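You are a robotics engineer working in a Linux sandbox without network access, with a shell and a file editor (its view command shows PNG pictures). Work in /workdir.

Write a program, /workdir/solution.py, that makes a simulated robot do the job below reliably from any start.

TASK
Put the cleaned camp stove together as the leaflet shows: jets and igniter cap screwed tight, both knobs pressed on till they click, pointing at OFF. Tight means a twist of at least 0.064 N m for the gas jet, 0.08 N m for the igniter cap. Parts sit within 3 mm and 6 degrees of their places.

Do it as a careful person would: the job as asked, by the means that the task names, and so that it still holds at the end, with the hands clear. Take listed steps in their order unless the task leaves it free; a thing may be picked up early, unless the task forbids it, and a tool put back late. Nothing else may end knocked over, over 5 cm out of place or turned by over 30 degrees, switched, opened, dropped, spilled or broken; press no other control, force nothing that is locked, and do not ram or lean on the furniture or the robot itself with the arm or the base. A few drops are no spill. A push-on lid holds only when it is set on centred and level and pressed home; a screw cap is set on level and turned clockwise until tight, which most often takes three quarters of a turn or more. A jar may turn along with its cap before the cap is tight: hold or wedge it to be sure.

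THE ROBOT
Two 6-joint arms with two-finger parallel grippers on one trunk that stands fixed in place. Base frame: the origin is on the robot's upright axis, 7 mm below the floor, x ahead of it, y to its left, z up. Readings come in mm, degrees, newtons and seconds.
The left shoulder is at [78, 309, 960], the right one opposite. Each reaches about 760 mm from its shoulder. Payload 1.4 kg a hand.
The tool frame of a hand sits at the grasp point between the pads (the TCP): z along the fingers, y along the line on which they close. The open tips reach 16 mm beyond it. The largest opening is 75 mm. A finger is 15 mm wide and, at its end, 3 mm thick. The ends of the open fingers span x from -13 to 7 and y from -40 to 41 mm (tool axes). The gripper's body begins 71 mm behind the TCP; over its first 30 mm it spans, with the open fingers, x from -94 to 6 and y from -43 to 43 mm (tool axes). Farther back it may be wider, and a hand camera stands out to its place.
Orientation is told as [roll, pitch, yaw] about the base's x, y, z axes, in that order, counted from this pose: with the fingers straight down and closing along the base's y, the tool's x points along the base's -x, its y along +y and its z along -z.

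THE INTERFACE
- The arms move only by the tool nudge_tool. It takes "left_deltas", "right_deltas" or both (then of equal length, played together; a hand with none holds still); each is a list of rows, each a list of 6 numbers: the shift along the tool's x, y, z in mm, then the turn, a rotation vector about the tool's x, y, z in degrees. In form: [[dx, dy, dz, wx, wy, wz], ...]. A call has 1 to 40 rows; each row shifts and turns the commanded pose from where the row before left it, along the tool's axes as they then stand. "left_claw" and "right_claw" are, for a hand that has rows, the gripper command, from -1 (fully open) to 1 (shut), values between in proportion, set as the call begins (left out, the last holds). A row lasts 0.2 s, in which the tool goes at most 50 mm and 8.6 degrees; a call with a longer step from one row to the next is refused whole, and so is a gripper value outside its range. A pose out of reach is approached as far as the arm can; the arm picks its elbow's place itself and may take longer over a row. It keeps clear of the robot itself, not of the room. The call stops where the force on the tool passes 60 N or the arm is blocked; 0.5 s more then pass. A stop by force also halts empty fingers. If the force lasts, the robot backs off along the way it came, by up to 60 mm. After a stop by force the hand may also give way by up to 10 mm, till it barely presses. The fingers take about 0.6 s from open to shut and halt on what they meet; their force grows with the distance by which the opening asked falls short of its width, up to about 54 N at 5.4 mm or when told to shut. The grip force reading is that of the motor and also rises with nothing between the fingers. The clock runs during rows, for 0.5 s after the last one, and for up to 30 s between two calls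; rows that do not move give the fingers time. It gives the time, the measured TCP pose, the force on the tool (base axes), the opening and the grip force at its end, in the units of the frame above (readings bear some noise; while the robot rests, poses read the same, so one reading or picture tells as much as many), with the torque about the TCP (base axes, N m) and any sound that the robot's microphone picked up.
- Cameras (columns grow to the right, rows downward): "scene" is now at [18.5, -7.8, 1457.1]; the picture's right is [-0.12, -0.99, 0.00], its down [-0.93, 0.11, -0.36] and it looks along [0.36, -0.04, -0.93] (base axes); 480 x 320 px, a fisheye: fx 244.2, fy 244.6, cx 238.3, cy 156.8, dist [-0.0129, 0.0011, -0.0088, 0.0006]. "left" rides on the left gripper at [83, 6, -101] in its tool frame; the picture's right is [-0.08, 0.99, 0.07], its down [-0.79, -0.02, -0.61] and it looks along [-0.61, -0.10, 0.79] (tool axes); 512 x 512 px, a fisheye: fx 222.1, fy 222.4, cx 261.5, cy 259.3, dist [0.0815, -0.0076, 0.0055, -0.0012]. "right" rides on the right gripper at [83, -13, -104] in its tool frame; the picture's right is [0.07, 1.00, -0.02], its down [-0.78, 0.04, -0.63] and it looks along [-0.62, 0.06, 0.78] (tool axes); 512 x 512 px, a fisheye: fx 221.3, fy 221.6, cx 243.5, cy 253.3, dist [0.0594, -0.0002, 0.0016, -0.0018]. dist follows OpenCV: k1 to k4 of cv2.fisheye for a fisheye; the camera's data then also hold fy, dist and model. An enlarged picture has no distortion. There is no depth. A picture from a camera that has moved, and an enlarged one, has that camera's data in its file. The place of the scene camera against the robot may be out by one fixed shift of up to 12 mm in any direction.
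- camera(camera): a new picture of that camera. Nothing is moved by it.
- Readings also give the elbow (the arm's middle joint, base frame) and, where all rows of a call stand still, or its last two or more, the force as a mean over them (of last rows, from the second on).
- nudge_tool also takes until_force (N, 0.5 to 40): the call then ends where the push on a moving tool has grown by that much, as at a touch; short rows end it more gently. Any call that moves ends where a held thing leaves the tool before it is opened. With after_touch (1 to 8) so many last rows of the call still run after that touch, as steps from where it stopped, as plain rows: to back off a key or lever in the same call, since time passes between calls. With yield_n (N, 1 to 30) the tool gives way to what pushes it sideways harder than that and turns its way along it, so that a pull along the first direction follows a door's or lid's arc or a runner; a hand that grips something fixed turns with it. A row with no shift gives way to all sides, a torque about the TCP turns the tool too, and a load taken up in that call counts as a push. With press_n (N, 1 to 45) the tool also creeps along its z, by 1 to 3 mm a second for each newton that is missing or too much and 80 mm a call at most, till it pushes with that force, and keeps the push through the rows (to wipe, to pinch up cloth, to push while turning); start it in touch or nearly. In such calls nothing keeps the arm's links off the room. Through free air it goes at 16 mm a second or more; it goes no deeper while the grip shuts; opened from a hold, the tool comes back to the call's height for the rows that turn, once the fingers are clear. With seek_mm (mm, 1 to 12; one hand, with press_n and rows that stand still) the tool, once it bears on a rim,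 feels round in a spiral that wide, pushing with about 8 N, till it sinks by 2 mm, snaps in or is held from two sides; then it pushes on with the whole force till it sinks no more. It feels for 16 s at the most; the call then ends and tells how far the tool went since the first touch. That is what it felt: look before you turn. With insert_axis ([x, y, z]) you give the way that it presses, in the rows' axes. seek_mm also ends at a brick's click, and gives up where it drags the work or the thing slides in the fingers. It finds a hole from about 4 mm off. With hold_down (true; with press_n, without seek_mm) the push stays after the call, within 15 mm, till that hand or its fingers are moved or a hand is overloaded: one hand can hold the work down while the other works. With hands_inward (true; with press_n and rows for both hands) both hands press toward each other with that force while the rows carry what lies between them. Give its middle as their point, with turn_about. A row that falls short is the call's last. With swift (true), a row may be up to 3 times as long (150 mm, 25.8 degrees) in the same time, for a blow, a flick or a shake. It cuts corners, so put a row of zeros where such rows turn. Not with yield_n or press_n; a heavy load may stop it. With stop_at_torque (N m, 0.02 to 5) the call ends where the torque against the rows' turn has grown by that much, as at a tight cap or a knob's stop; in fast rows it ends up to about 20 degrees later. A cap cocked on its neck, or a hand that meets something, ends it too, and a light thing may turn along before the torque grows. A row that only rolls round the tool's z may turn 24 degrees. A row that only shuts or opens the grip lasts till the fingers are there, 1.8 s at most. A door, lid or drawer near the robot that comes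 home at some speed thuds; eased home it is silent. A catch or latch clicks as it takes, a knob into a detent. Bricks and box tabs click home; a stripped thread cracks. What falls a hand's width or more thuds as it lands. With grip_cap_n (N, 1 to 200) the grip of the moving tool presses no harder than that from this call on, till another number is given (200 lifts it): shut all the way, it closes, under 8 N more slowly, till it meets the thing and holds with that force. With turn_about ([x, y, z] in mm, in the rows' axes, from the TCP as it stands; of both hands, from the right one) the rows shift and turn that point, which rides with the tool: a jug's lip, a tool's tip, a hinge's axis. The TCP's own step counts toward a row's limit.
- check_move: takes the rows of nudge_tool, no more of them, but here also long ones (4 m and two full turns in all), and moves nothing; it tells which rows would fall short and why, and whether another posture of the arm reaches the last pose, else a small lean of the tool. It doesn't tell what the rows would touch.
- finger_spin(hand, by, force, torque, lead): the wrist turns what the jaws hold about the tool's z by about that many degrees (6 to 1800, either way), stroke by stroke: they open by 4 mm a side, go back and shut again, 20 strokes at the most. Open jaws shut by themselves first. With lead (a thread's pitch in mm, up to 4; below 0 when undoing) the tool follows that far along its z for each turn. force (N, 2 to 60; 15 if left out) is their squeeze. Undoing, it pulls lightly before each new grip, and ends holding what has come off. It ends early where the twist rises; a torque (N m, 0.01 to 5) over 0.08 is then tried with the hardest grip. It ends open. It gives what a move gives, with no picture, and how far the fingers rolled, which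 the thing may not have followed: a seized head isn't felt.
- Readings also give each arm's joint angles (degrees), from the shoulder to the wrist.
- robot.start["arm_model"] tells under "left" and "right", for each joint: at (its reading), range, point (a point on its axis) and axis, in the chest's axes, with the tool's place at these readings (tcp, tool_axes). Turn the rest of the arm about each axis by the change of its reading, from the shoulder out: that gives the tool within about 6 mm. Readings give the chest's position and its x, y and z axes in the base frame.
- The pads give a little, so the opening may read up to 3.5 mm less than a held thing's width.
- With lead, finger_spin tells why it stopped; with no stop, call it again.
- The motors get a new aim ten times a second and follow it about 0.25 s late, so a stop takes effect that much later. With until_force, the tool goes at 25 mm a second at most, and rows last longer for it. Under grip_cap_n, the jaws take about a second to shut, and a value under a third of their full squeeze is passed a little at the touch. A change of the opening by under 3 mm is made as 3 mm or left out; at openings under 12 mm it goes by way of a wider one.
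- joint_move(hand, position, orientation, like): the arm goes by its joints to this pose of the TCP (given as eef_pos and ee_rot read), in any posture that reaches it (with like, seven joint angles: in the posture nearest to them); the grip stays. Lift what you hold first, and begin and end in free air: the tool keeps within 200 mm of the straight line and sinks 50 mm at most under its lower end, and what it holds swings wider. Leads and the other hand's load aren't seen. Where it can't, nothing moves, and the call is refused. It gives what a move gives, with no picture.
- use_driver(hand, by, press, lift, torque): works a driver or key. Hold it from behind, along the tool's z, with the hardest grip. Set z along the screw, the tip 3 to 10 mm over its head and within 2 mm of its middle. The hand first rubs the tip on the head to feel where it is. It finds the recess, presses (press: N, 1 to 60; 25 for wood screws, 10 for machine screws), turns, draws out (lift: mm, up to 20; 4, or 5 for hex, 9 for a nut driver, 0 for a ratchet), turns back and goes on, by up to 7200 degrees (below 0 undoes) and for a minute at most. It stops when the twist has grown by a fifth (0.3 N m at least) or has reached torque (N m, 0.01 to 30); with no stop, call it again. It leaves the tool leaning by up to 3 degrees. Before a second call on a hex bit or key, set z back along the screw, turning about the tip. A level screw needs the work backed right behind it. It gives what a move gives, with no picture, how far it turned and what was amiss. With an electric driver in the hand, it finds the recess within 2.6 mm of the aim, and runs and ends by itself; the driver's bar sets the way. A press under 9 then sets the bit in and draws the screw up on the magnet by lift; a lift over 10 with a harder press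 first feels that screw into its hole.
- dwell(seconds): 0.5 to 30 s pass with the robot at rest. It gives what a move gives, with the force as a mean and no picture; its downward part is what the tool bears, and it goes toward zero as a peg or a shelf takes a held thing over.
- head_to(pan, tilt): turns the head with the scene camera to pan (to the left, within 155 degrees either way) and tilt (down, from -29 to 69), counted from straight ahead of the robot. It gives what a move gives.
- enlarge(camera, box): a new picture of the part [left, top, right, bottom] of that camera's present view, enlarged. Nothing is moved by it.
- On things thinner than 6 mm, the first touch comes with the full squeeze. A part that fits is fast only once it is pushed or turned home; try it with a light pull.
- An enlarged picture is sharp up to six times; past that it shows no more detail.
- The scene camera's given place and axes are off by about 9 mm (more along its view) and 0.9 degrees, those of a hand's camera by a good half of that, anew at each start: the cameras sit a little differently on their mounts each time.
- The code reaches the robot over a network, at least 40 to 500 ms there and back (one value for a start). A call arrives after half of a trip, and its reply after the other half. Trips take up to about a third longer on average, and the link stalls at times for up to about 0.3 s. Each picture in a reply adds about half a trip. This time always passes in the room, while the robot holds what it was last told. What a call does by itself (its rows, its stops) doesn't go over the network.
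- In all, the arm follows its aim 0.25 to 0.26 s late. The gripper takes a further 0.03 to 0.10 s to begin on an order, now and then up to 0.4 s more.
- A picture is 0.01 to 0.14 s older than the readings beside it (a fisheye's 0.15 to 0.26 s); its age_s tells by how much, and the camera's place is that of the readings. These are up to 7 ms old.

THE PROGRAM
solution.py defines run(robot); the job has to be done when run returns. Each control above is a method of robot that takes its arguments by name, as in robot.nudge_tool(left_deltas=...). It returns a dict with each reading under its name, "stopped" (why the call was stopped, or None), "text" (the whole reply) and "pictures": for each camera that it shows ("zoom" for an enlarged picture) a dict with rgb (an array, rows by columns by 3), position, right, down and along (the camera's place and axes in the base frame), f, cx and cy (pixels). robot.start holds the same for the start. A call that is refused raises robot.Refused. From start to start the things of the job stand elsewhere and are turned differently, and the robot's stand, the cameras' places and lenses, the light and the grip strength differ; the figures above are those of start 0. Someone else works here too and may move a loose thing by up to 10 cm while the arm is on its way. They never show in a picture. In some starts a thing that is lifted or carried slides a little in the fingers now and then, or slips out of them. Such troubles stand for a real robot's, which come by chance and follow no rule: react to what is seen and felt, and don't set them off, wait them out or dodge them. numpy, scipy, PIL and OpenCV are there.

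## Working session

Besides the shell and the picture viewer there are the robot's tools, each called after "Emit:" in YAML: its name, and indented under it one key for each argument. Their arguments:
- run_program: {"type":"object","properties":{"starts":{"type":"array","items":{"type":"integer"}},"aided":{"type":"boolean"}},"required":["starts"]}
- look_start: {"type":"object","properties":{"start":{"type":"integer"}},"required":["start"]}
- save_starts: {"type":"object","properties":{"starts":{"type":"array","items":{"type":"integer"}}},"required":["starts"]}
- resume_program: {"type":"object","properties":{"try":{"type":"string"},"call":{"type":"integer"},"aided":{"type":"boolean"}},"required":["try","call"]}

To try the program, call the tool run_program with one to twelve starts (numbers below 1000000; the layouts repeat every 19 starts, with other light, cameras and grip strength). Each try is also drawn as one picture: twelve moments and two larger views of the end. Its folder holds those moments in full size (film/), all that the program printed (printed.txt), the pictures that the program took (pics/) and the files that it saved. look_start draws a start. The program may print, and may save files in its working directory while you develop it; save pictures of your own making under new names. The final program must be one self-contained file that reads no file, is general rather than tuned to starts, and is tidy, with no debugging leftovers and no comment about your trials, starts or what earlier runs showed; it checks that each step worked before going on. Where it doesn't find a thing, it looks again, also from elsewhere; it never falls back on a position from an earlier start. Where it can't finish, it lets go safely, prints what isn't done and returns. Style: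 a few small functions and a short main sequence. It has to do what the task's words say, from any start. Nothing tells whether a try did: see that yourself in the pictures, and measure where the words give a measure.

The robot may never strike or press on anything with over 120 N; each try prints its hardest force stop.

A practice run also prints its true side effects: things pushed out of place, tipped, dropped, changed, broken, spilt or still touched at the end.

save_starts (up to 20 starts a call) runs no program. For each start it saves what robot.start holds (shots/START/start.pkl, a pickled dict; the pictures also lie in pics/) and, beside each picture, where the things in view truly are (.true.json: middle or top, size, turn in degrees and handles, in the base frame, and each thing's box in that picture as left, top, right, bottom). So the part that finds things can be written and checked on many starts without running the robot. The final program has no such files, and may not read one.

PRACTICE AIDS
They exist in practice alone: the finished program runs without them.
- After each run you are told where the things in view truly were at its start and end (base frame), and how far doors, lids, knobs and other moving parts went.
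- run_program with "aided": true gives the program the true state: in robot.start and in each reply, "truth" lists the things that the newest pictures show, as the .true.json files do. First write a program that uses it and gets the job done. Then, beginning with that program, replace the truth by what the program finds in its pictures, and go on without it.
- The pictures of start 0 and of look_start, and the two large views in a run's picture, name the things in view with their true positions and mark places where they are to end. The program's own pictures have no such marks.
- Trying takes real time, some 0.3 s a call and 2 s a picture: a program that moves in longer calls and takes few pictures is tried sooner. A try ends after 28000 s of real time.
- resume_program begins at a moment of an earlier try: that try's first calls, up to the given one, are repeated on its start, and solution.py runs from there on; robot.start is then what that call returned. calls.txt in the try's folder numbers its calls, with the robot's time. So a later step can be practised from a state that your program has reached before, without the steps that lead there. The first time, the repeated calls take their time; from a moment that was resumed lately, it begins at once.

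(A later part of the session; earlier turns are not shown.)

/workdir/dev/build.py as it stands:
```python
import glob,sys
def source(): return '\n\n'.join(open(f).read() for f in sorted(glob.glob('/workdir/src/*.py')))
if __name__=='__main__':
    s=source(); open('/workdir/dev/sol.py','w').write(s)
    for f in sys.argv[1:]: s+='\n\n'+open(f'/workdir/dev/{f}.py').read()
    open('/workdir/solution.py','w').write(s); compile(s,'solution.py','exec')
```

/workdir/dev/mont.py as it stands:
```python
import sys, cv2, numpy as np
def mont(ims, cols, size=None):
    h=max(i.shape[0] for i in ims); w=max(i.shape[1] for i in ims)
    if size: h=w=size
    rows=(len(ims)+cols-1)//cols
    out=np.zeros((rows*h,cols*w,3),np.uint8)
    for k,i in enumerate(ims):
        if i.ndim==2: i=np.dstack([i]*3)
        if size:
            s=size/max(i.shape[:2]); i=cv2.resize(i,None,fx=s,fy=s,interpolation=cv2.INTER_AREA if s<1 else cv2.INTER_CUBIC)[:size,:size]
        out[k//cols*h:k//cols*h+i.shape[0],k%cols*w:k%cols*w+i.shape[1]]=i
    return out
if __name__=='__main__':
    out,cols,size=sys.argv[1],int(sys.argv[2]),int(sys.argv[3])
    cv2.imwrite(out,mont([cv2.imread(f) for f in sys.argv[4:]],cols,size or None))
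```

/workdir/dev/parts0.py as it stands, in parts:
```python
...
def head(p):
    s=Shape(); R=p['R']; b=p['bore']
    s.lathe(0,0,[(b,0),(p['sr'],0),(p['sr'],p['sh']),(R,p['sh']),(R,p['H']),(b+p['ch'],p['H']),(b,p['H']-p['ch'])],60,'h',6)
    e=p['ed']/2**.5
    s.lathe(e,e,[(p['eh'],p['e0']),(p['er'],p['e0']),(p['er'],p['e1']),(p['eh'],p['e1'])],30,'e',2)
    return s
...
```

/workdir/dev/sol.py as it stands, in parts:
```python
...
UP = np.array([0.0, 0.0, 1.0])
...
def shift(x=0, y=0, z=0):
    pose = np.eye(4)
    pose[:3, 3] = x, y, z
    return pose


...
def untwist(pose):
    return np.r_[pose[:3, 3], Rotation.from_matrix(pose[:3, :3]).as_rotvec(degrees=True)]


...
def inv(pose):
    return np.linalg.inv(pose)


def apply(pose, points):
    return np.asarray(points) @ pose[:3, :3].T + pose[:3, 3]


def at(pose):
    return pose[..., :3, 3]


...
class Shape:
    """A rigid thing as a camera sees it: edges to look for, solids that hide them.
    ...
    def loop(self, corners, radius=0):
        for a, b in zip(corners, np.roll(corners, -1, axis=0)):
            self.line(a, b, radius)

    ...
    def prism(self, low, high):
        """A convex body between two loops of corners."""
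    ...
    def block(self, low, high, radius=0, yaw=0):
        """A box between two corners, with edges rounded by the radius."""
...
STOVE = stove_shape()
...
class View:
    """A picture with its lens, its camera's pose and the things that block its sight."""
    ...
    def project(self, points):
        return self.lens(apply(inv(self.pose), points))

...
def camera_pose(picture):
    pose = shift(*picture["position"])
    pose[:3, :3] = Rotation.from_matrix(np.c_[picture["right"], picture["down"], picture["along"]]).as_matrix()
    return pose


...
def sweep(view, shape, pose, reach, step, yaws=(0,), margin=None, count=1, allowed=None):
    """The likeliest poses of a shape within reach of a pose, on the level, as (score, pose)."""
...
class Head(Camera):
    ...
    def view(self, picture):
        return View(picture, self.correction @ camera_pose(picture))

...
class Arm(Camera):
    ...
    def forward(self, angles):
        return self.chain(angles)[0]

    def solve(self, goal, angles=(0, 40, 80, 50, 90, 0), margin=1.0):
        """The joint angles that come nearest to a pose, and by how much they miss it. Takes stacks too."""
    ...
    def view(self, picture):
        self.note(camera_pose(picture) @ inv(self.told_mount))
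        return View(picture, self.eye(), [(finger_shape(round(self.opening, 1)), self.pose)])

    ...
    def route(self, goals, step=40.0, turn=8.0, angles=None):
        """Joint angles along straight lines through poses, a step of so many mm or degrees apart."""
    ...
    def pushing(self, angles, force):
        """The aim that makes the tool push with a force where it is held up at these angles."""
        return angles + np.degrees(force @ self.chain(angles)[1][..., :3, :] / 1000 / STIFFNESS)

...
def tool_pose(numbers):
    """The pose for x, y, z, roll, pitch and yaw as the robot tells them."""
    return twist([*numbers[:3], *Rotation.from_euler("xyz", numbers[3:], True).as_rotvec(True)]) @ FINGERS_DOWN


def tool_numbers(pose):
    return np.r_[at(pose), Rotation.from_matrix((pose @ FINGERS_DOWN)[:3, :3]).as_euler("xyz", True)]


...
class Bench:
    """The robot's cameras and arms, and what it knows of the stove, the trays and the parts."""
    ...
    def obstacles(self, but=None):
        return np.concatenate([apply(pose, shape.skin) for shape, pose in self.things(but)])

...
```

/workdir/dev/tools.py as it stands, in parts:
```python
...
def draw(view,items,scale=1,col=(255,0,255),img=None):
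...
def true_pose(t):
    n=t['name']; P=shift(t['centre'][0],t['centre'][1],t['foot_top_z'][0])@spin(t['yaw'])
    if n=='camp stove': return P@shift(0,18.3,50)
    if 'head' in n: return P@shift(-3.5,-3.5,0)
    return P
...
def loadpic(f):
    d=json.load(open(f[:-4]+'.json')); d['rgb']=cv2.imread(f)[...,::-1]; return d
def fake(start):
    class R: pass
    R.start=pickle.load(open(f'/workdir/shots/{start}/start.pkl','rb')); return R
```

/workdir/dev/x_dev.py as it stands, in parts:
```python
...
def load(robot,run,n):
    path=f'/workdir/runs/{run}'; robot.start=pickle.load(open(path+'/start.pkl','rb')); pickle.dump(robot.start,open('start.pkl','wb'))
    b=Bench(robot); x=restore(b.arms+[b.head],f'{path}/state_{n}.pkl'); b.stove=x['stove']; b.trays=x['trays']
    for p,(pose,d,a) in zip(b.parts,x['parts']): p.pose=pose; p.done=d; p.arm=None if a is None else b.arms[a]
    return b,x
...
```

View /workdir/runs/031_start10/film.png

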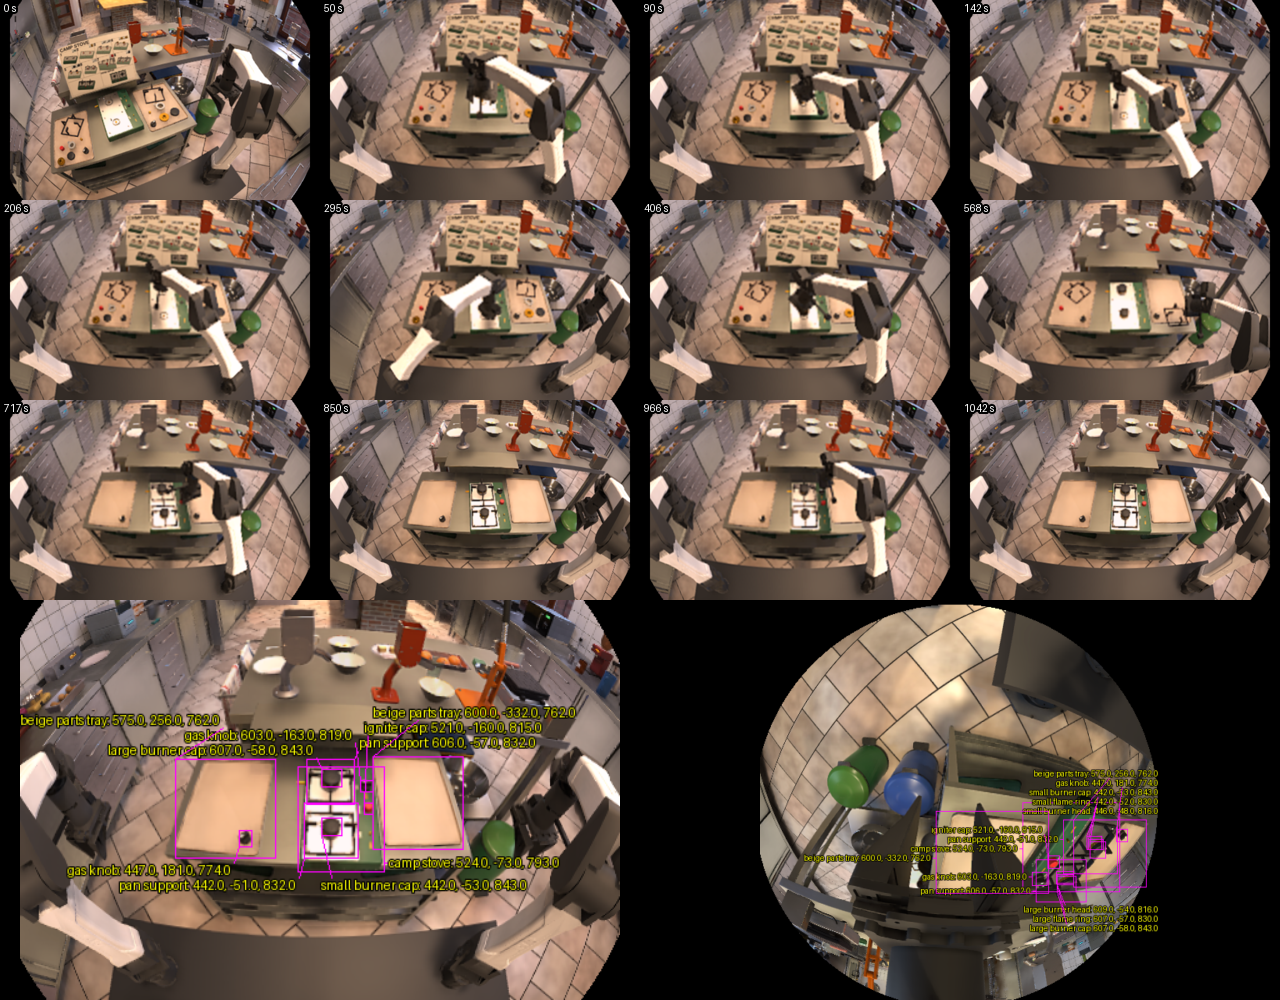

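```bash
cd /workdir/dev && cat >> tools.py <<'E'
def state(run,n):
    class R: start=pickle.load(open(f'/workdir/runs/{run}/start.pkl','rb'))
    b=Bench(R); d,x=pickle.load(open(f'/workdir/runs/{run}/state_{n}.pkl','rb'))
    for o,v in zip(b.arms+[b.head],d): vars(o).update(v)
    b.stove=x['stove']; b.trays=x['trays']
    for p,(pose,dn,a) in zip(b.parts,x['parts']): p.pose=pose; p.done=dn; p.arm=None if a is None else b.arms[a]
    return b
log=print
E
cat > t_r.py <<'E'
from tools import *
b=state('031_start10',323); a=b.arms[1]
level=b.obstacles()[:,2].max()+1.5*28+36; print(level,a.offsets,a.low,a.high)
P=tool_pose([632,-327,862,0,-35,-12]); goal=tool_pose([555,-43,872,0,-35,3])
q=a.solve(P)[0]
up,over=(shift(0,0,max(0,level-at(p)[2]))@p for p in (P,goal))
for q in a.route([up,up,over,over,goal],30,angles=q):
    s=a.pushing(q,2.56*UP); print(q.round(),tool_numbers(a.forward(q)).round(),(s-q).round(1))
E
python3 t_r.py; cat ../runs/031_start10/pics/$(ls ../runs/031_start10/pics | grep json | sed -n 200p) | head -c 600;  ls ../runs/031_start10/pics | grep -n scene
```

```text
927.3963934163991 [ 0.86 -1.   -0.28  0.55  2.5  -1.3 ] [-148.  -88.   18.  -88.    2. -118.] [173. 118. 175.  88. 178. 118.]
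[-2. 49. 59. 37. 95.  9.] [ 632. -327.  884.    0.  -35.  -12.] [-0.  -1.  -0.6 -1.5  0.1 -0. ]
[-2. 49. 55. 42. 95.  9.] [ 632. -327.  906.    0.  -35.  -12.] [-0.  -1.  -0.6 -1.5  0.1 -0. ]
[-2. 49. 49. 47. 95.  9.] [ 632. -327.  927.    0.  -35.  -12.] [-0.  -1.  -0.6 -1.5  0.1 -0. ]
[-2. 49. 49. 47. 95.  9.] [ 632. -327.  927.    0.  -35.  -12.] [-0.  -1.  -0.6 -1.5  0.1 -0. ]
[ 1. 47. 54. 45. 96. 10.] [ 624. -299.  927.    0.  -35.  -11.] [-0.  -1.  -0.6 -1.5  0.1 -0. ]
[ 4. 44. 58. 43. 97. 11.] [ 617. -270.  927.    0.  -35.   -9.] [-0.  -1.  -0.6 -1.5  0.2 -0. ]
[ 7. 43. 60. 43. 98. 12.] [ 609. -242.  927.    0.  -35.   -8.] [-0.  -1.  -0.6 -1.4  0.2 -0. ]
[10. 42. 62. 42. 99. 14.] [ 601. -213.  927.    0.  -35.   -6.] [-0.  -1.  -0.6 -1.4  0.2 -0. ]
[ 14.  41.  63.  42. 100.  15.] [ 593. -185.  927.    0.  -35.   -5.] [-0.  -1.  -0.6 -1.4  0.2 -0. ]
[ 17.  41.  63.  42. 101.  17.] [ 586. -157.  927.    0.  -35.   -3.] [-0.  -1.  -0.6 -1.4  0.3 -0. ]
[ 20.  42.  62.  43. 102.  18.] [ 578. -128.  927.    0.  -35.   -2.] [-0.  -1.  -0.6 -1.4  0.3 -0. ]
[ 24.  43.  60.  44. 103.  20.] [ 570. -100.  927.    0.  -35.   -0.] [-0.  -1.  -0.6 -1.4  0.3 -0. ]
[ 27.  44.  57.  46. 104.  21.] [563. -71. 927.   0. -35.   1.] [-0.  -1.  -0.6 -1.4  0.3 -0. ]
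[ 30.  46.  54.  48. 105.  23.] [555. -43. 927.   0. -35.   3.] [-0.  -1.  -0.6 -1.3  0.3 -0. ]
[ 30.  46.  54.  48. 105.  23.] [555. -43. 927.   0. -35.   3.] [-0.  -1.  -0.6 -1.3  0.3 -0. ]
[ 30.  46.  60.  41. 105.  23.] [555. -43. 900.   0. -35.   3.] [-0.  -1.  -0.6 -1.3  0.3 -0. ]
[ 30.  47.  65.  36. 105.  23.] [555. -43. 872.   0. -35.   3.] [-0.  -1.  -0.6 -1.3  0.3 -0. ]
{"position": [44.2, 0.1, 1479.8], "right": [0.0007, -1.0, 0.0], "down": [-0.7889, -0.0005, -0.6145], "along": [0.6145, 0.0004, -0.7889], "f": 723.1, "cx": 101.1, "cy": 213.2, "age_s": 0.195}5:000_scene.json
6:000_scene.png
7:005_scene.json
8:005_scene.png
51:081_scene.json
52:081_scene.png
275:386_scene.json
276:386_scene.png
395:551_scene.json
396:551_scene.png
447:604_scene.json
448:604_scene.png
495:656_scene.json
496:656_scene.png
```

```bash
cd /workdir; ls runs/031_start10/pics | grep png | sed -n 5,26p | tr '\n' ' '; p=runs/031_start10/pics; python3 dev/mont.py /tmp/m.png 3 640 $p/006_zoom.png $(ls $p/*_left.png | sed -n 8p) $(ls $p/*_right.png | sed -n 8p); ls $p/*_left.png | sed -n 8p; ls $p/*_right.png | sed -n 8p; python3 -c "
import cv2;print(cv2.imread('$p/006_zoom.png').shape)"
```

```text
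006_zoom.png 007_zoom.png 008_zoom.png 009_zoom.png 010_zoom.png 011_zoom.png 014_left.png 016_left.png 019_left.png 021_left.png 023_left.png 026_left.png 028_left.png 032_right.png 035_right.png 037_right.png 040_right.png 042_right.png 044_right.png 047_right.png 051_right.png 081_scene.png runs/031_start10/pics/028_left.png
runs/031_start10/pics/047_right.png
(480, 480, 3)
```

View /tmp/m.png

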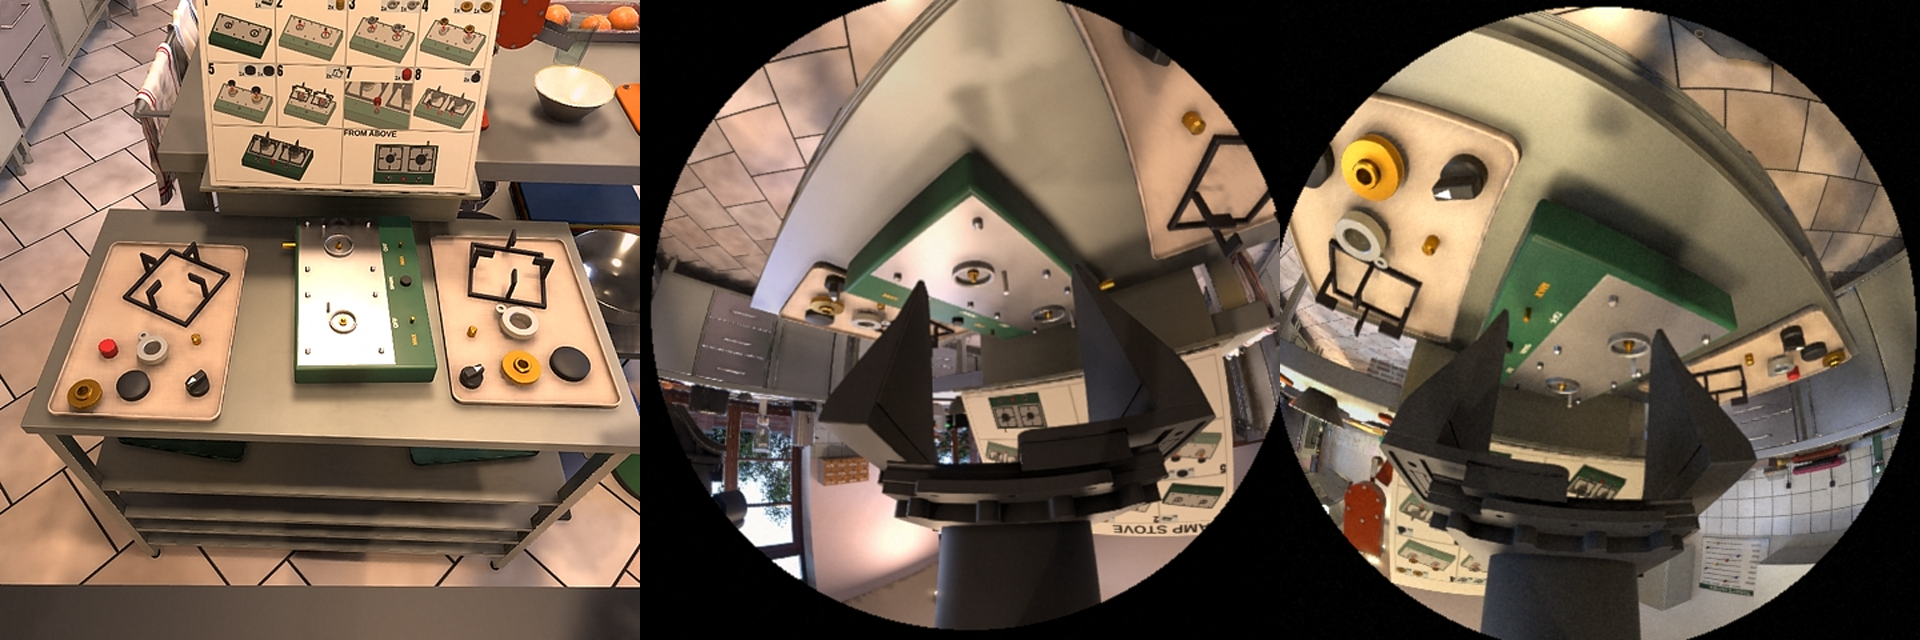

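```bash
cd /workdir/dev && cat >> tools.py <<'E'
def triangulate(obs,guess=(700,0,850)):
    r=least_squares(lambda p:np.concatenate([v.project(p[None])[0]-uv for v,uv in obs]).astype(float),np.array(guess,float),diff_step=1e-3,x_scale=10); return r.x,np.abs(r.fun).max()
E
cat > t_r.py <<'E'
from tools import *
b=state('031_start10',86); p='../runs/031_start10/pics/'
s=b.head.view(loadpic(p+'006_zoom.png')); l=b.arms[0].view(loadpic(p+'028_left.png'))
for a,c in(((204,186),(582,345)),((474,189),(315,392))):
    print(triangulate([(s,np.array(a)*.75),(l,np.array(c)*.8)],(700,10,850)))
def onplane(v,uv,z):
    d=v.pose[:3,:3]@np.r_[(np.array(uv)-v.centre)/v.focal,1]; return at(v.pose)+d*(z-at(v.pose)[2])/d[2]
for uv in((108,210),(573,222),(20,428),(640,446)): print(onplane(s,np.array(uv)*.75,755))
print([at(t) for t in b.trays])
ims=[]
for f in sorted(glob.glob('/workdir/runs/027*/scene2.pkl')):
    d=pickle.load(open(f,'rb')); im=d['P'][1]['rgb'][:330,:,::-1].copy(); cv2.putText(im,f.split('/')[-2],(4,320),0,.7,(0,255,255),2); ims.append(im)
cv2.imwrite('/tmp/m.png',np.vstack([np.hstack(ims[i:i+4]) for i in(0,4,8)]))
E
python3 t_r.py
```

```text
(array([744.15, 177.11, 905.25]), np.float64(2.3227757008776564))
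(array([ 735.96, -259.46,  903.54]), np.float64(2.3380368901797226))
[855.26 409.24 755.  ]
[ 828.67 -501.37  755.  ]
[388.6 422.4 755. ]
[ 363.39 -460.69  755.  ]
[array([546.02, 152.88, 752.32]), array([ 526.44, -328.71,  752.32])]
```

View /tmp/m.png

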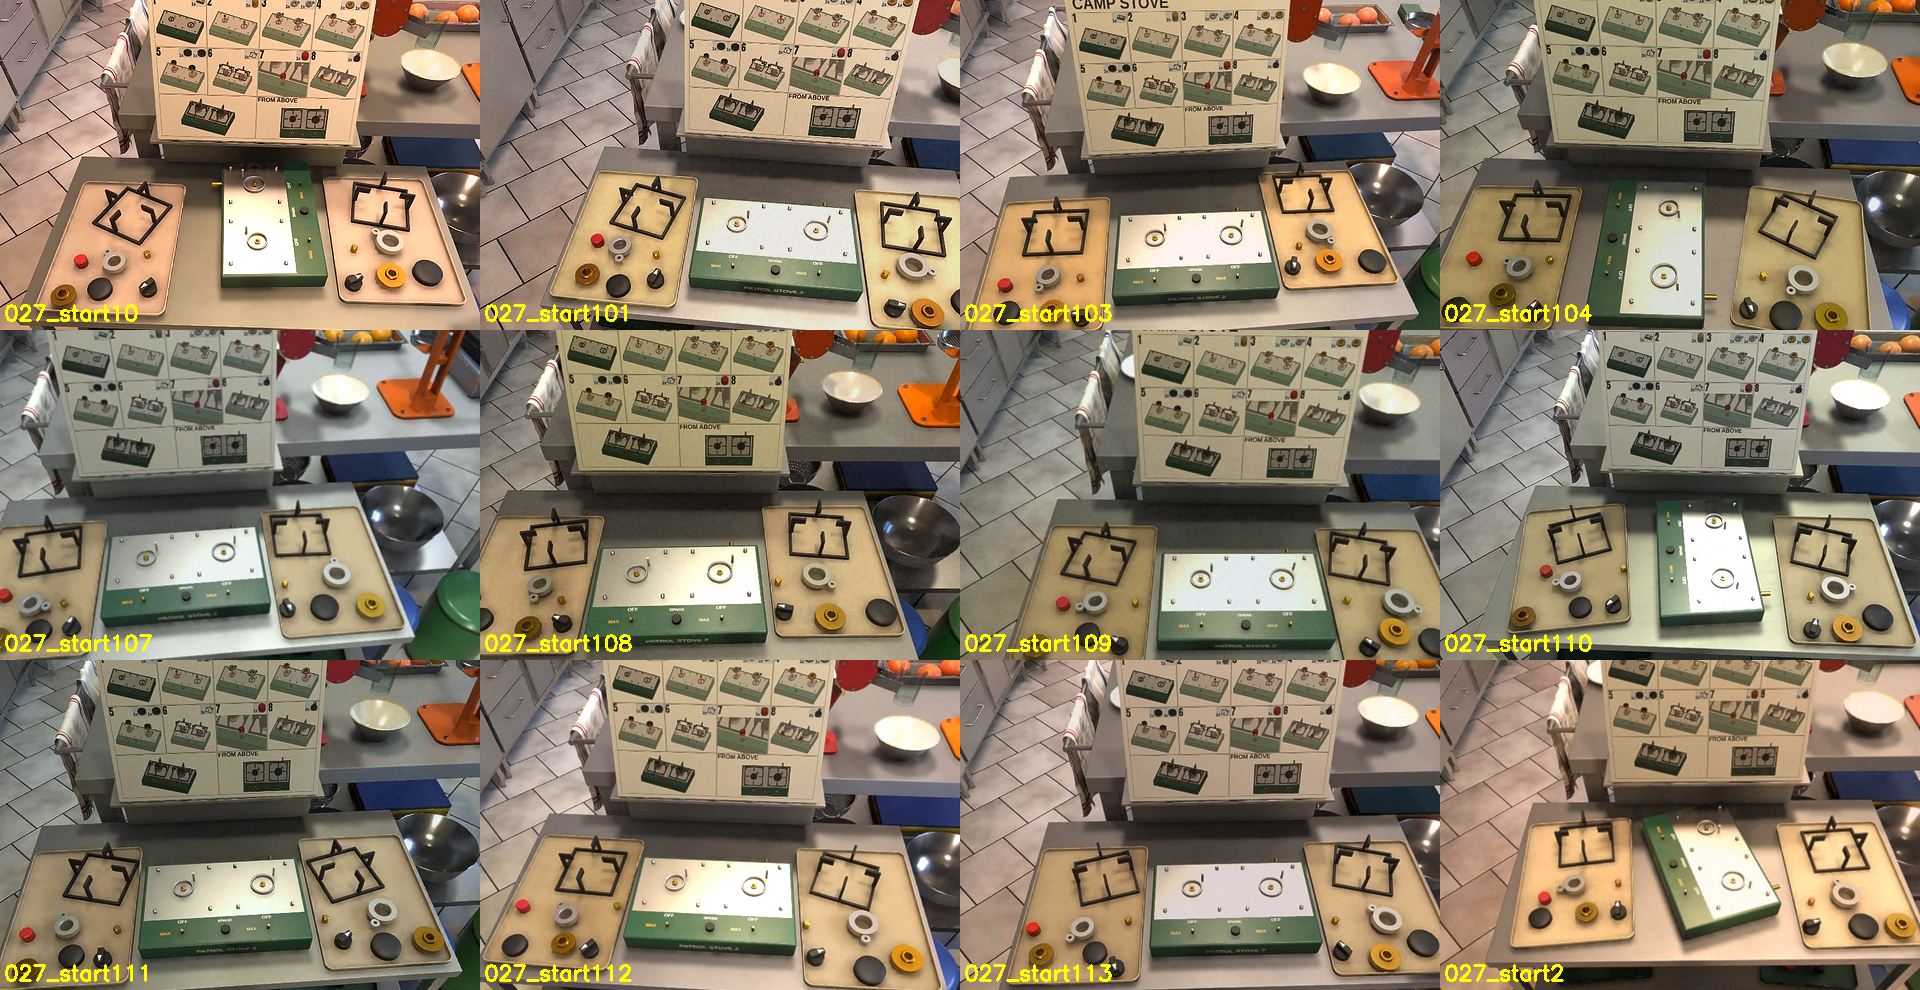

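```bash
cd /workdir/dev && cat > t_r.py <<'E'
from tools import *
b=state('031_start10',86); p='../runs/031_start10/pics/'
def crop(f,box,s):
    im=cv2.imread(p+f)[box[1]:box[3],box[0]:box[2]]; im=cv2.resize(im,None,fx=s,fy=s,interpolation=cv2.INTER_CUBIC)
    out=np.zeros((640,900,3),np.uint8); out[:im.shape[0],:im.shape[1]]=im[:640,:900]; return out
cv2.imwrite('/tmp/m.png',np.hstack([crop('005_scene.png',(160,20,340,148),5),crop('000_left.png',(0,0,512,512),1.25)[:,:640],crop('000_right.png',(0,0,512,512),1.25)[:,:640]]))
E
python3 t_r.py
```

```text
(no output)
```

View /tmp/m.png

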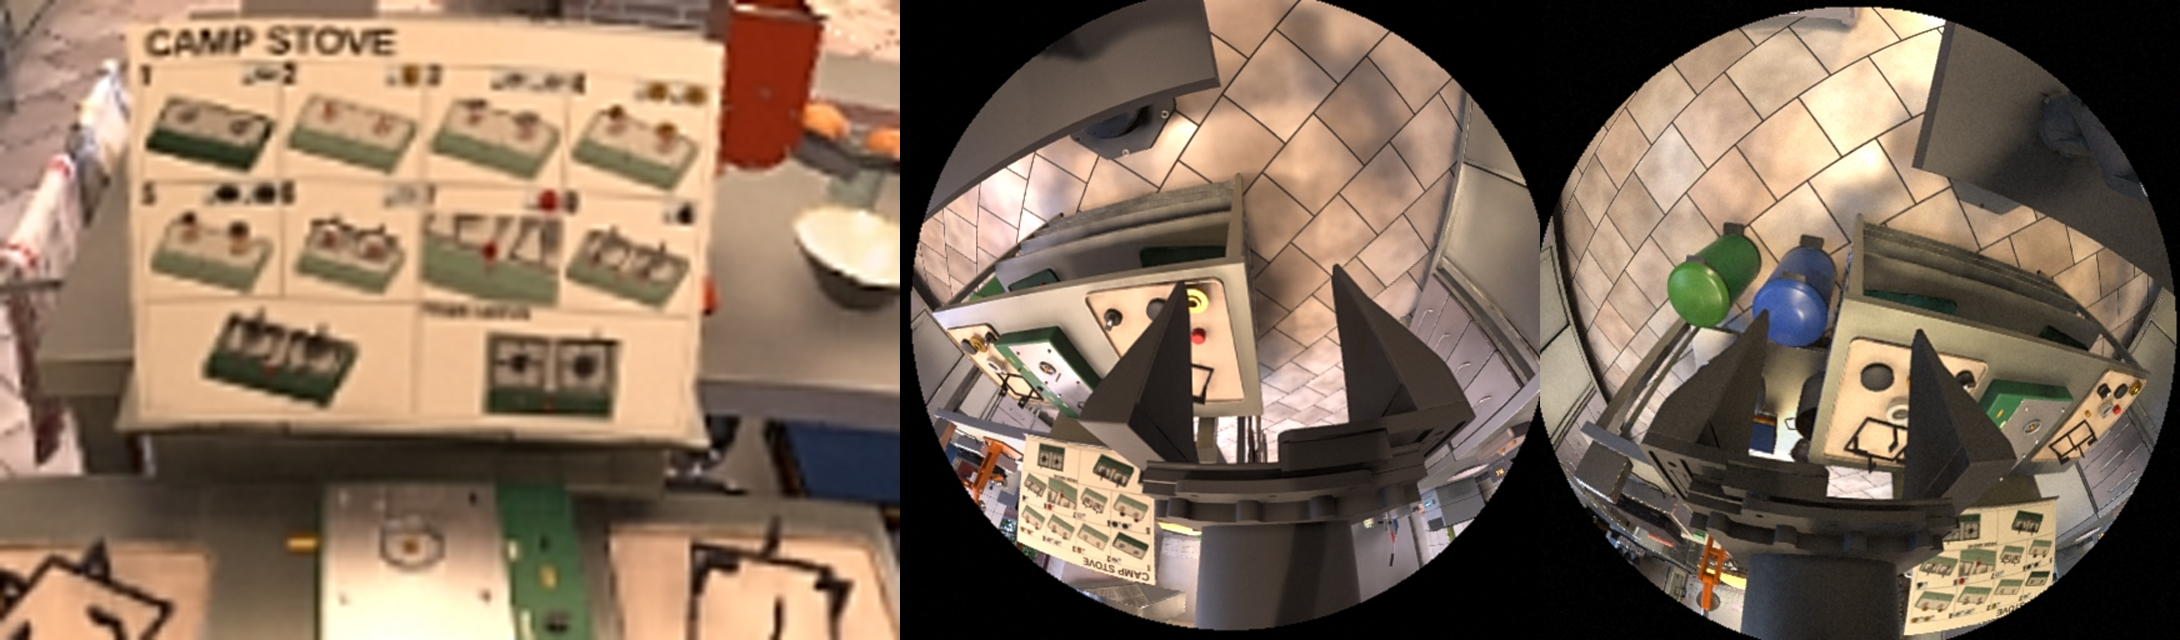

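```bash
cd /workdir/dev && cat > t_r.py <<'E'
from tools import *
b=state('031_start10',86); p='../runs/031_start10/pics/'
s=b.head.view(loadpic(p+'005_scene.png')); l=b.arms[0].view(loadpic(p+'000_left.png')); r=b.arms[1].view(loadpic(p+'000_right.png'))
S=lambda u,v:(s,np.array([u,v])/5+(159.6,19.6)); L=lambda u,v:(l,np.array([u-900,v])/1.25); R=lambda u,v:(r,np.array([u-1540,v])/1.25)
for obs in([S(130,18),L(1156,584)],[S(725,42),L(1016,538)],[S(697,436),L(1028,436)],[S(136,417),R(2056,507)],[S(711,446),L(1025,434)],[S(117,430),R(2060,497)]):
    print(triangulate(obs,(700,10,850)))
E
python3 t_r.py
```

```text
(array([ 869.2 ,  167.38, 1183.42]), np.float64(0.702669315927821))
(array([ 903.94, -288.99, 1164.92]), np.float64(7.5286711234926))
(array([ 749.13, -260.12,  894.45]), np.float64(0.23777980039449176))
(array([753.65, 176.51, 906.9 ]), np.float64(0.49068192112517295))
(array([ 743.12, -270.79,  891.22]), np.float64(0.038871571102504276))
(array([750.7 , 196.69, 885.86]), np.float64(1.6953745444808703))
```

```bash
cd /workdir/dev && cat > t_r.py <<'E'
import tools
from tools import *
Lf=Shape((.7,.7,.7),8.0).prism([(0,-219,0),(0,219,0),(10,219,0),(10,-219,0)],[(124,-219,280),(124,219,280),(134,219,280),(134,-219,280)])
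for st in range(19):
    R=fake(st); p=R.start['pictures']['scene']; v=View(p,camera_pose(p)); T=json.load(open(f'../shots/{st}/pics/000_scene.true.json'))['things']
    S=[t for t in T if t['name']=='camp stove'][0]; z=S['foot_top_z'][0]
    sc,P=sweep(v,Lf,shift(760,0,z+148),130,5,range(-10,11,1),margin=8)[0]
    sup=[apply(inv(P),t['centre'])[:2].round() for t in T if 'support' in t['name']]
    print(st,round(sc,2),untwist(P)[[0,1,5]].round(),'stove',S['centre'][:2],'supports rel',*sup)
E
python3 t_r.py
```

```text
0 0.24 [755. -55.  -3.] stove [572.0, -49.0] supports rel [-80. 265.] [ -83. -296.]
1 0.37 [740. -85.   3.] stove [488.0, -130.0] supports rel [-105.  218.] [-176. -316.]
2 0.28 [795. -85.   9.] stove [641.0, -65.0] supports rel [-28. 322.] [-141. -258.]
3 0.61 [750. -30.  -4.] stove [581.0, -14.0] supports rel [-95. 318.] [ -84. -299.]
4 0.49 [670.  75.   4.] stove [538.0, 92.0] supports rel [-42. 255.] [ -84. -313.]
5 0.52 [720. -80.  -2.] stove [510.0, -77.0] supports rel [-127.  275.] [ -83. -291.]
6 0.28 [ 745. -125.   -7.] stove [556.0, -116.0] supports rel [-121.  273.] [-100. -313.]
7 0.25 [ 875. -110.    1.] stove [546.0, 122.0] supports rel [-267.  508.] [-216.  -56.]
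8 0.41 [750.  30.   5.] stove [547.0, 1.0] supports rel [-120.  296.] [ -27. -298.]
9 0.64 [730.  45.  -2.] stove [537.0, 55.0] supports rel [-112.  276.] [-107. -293.]
10 0.6 [765. -25.  -4.] stove [624.0, -59.0] supports rel [-133.  254.] [ -58. -317.]
11 0.24 [715.  35.   8.] stove [513.0, 18.0] supports rel [-33. 322.] [ -97. -282.]
12 0.51 [760. 125.   4.] stove [553.0, 100.0] supports rel [-123.  297.] [-104. -273.]
13 0.64 [730.  90.  -1.] stove [514.0, 83.0] supports rel [-92. 270.] [ -47. -312.]
14 0.43 [740. -80.  -2.] stove [518.0, -88.0] supports rel [-124.  296.] [ -97. -284.]
15 0.34 [785. -70.  -2.] stove [613.0, -76.0] supports rel [-107.  298.] [-125. -278.]
16 0.25 [745.  60.   8.] stove [552.0, 35.0] supports rel [-80. 264.] [-142. -277.]
17 0.3 [750.  25.  -4.] stove [579.0, 29.0] supports rel [-96. 276.] [ -84. -293.]
18 0.25 [770. -55.   1.] stove [555.0, -57.0] supports rel [-126.  279.] [-113. -306.]
```

```bash
cd /workdir/dev && cat > t_r.py <<'E'
import tools
from tools import *
Lf=Shape(None,8.0); Lf.loop([(0,-219,0),(0,219,0),(124,219,280),(124,-219,280)])
Tr=Shape(None, 6.0).block((-175, -125, 13), (175, 125, 14))
ims=[]
for st in (1,4,5,11):
    R=fake(st); p=R.start['pictures']['scene']; v=View(p,camera_pose(p)); T=json.load(open(f'../shots/{st}/pics/000_scene.true.json'))['things']
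    S=[t for t in T if t['name']=='camp stove'][0]; z=S['foot_top_z'][0]
    sc,P=sweep(v,Lf,shift(760,0,z+148),130,4,range(-10,11,1),margin=1)[0]; print(st,sc,untwist(P))
    ims.append(draw(v,[(Lf,P),(STOVE,true_pose(S))],2))
cv2.imwrite('/tmp/m.png',np.vstack([np.hstack(ims[:2]),np.hstack(ims[2:])]))
E
python3 t_r.py
```

```text
1 0.44966873959935366 [ 716. -112.  905.    0.    0.   -6.]
4 0.5600095830001122 [676.  80. 899.   0.   0.   2.]
5 0.6877760535323454 [720. -84. 895.   0.   0.  -1.]
11 0.3513742480994642 [720.  32. 891.   0.   0.   8.]
```

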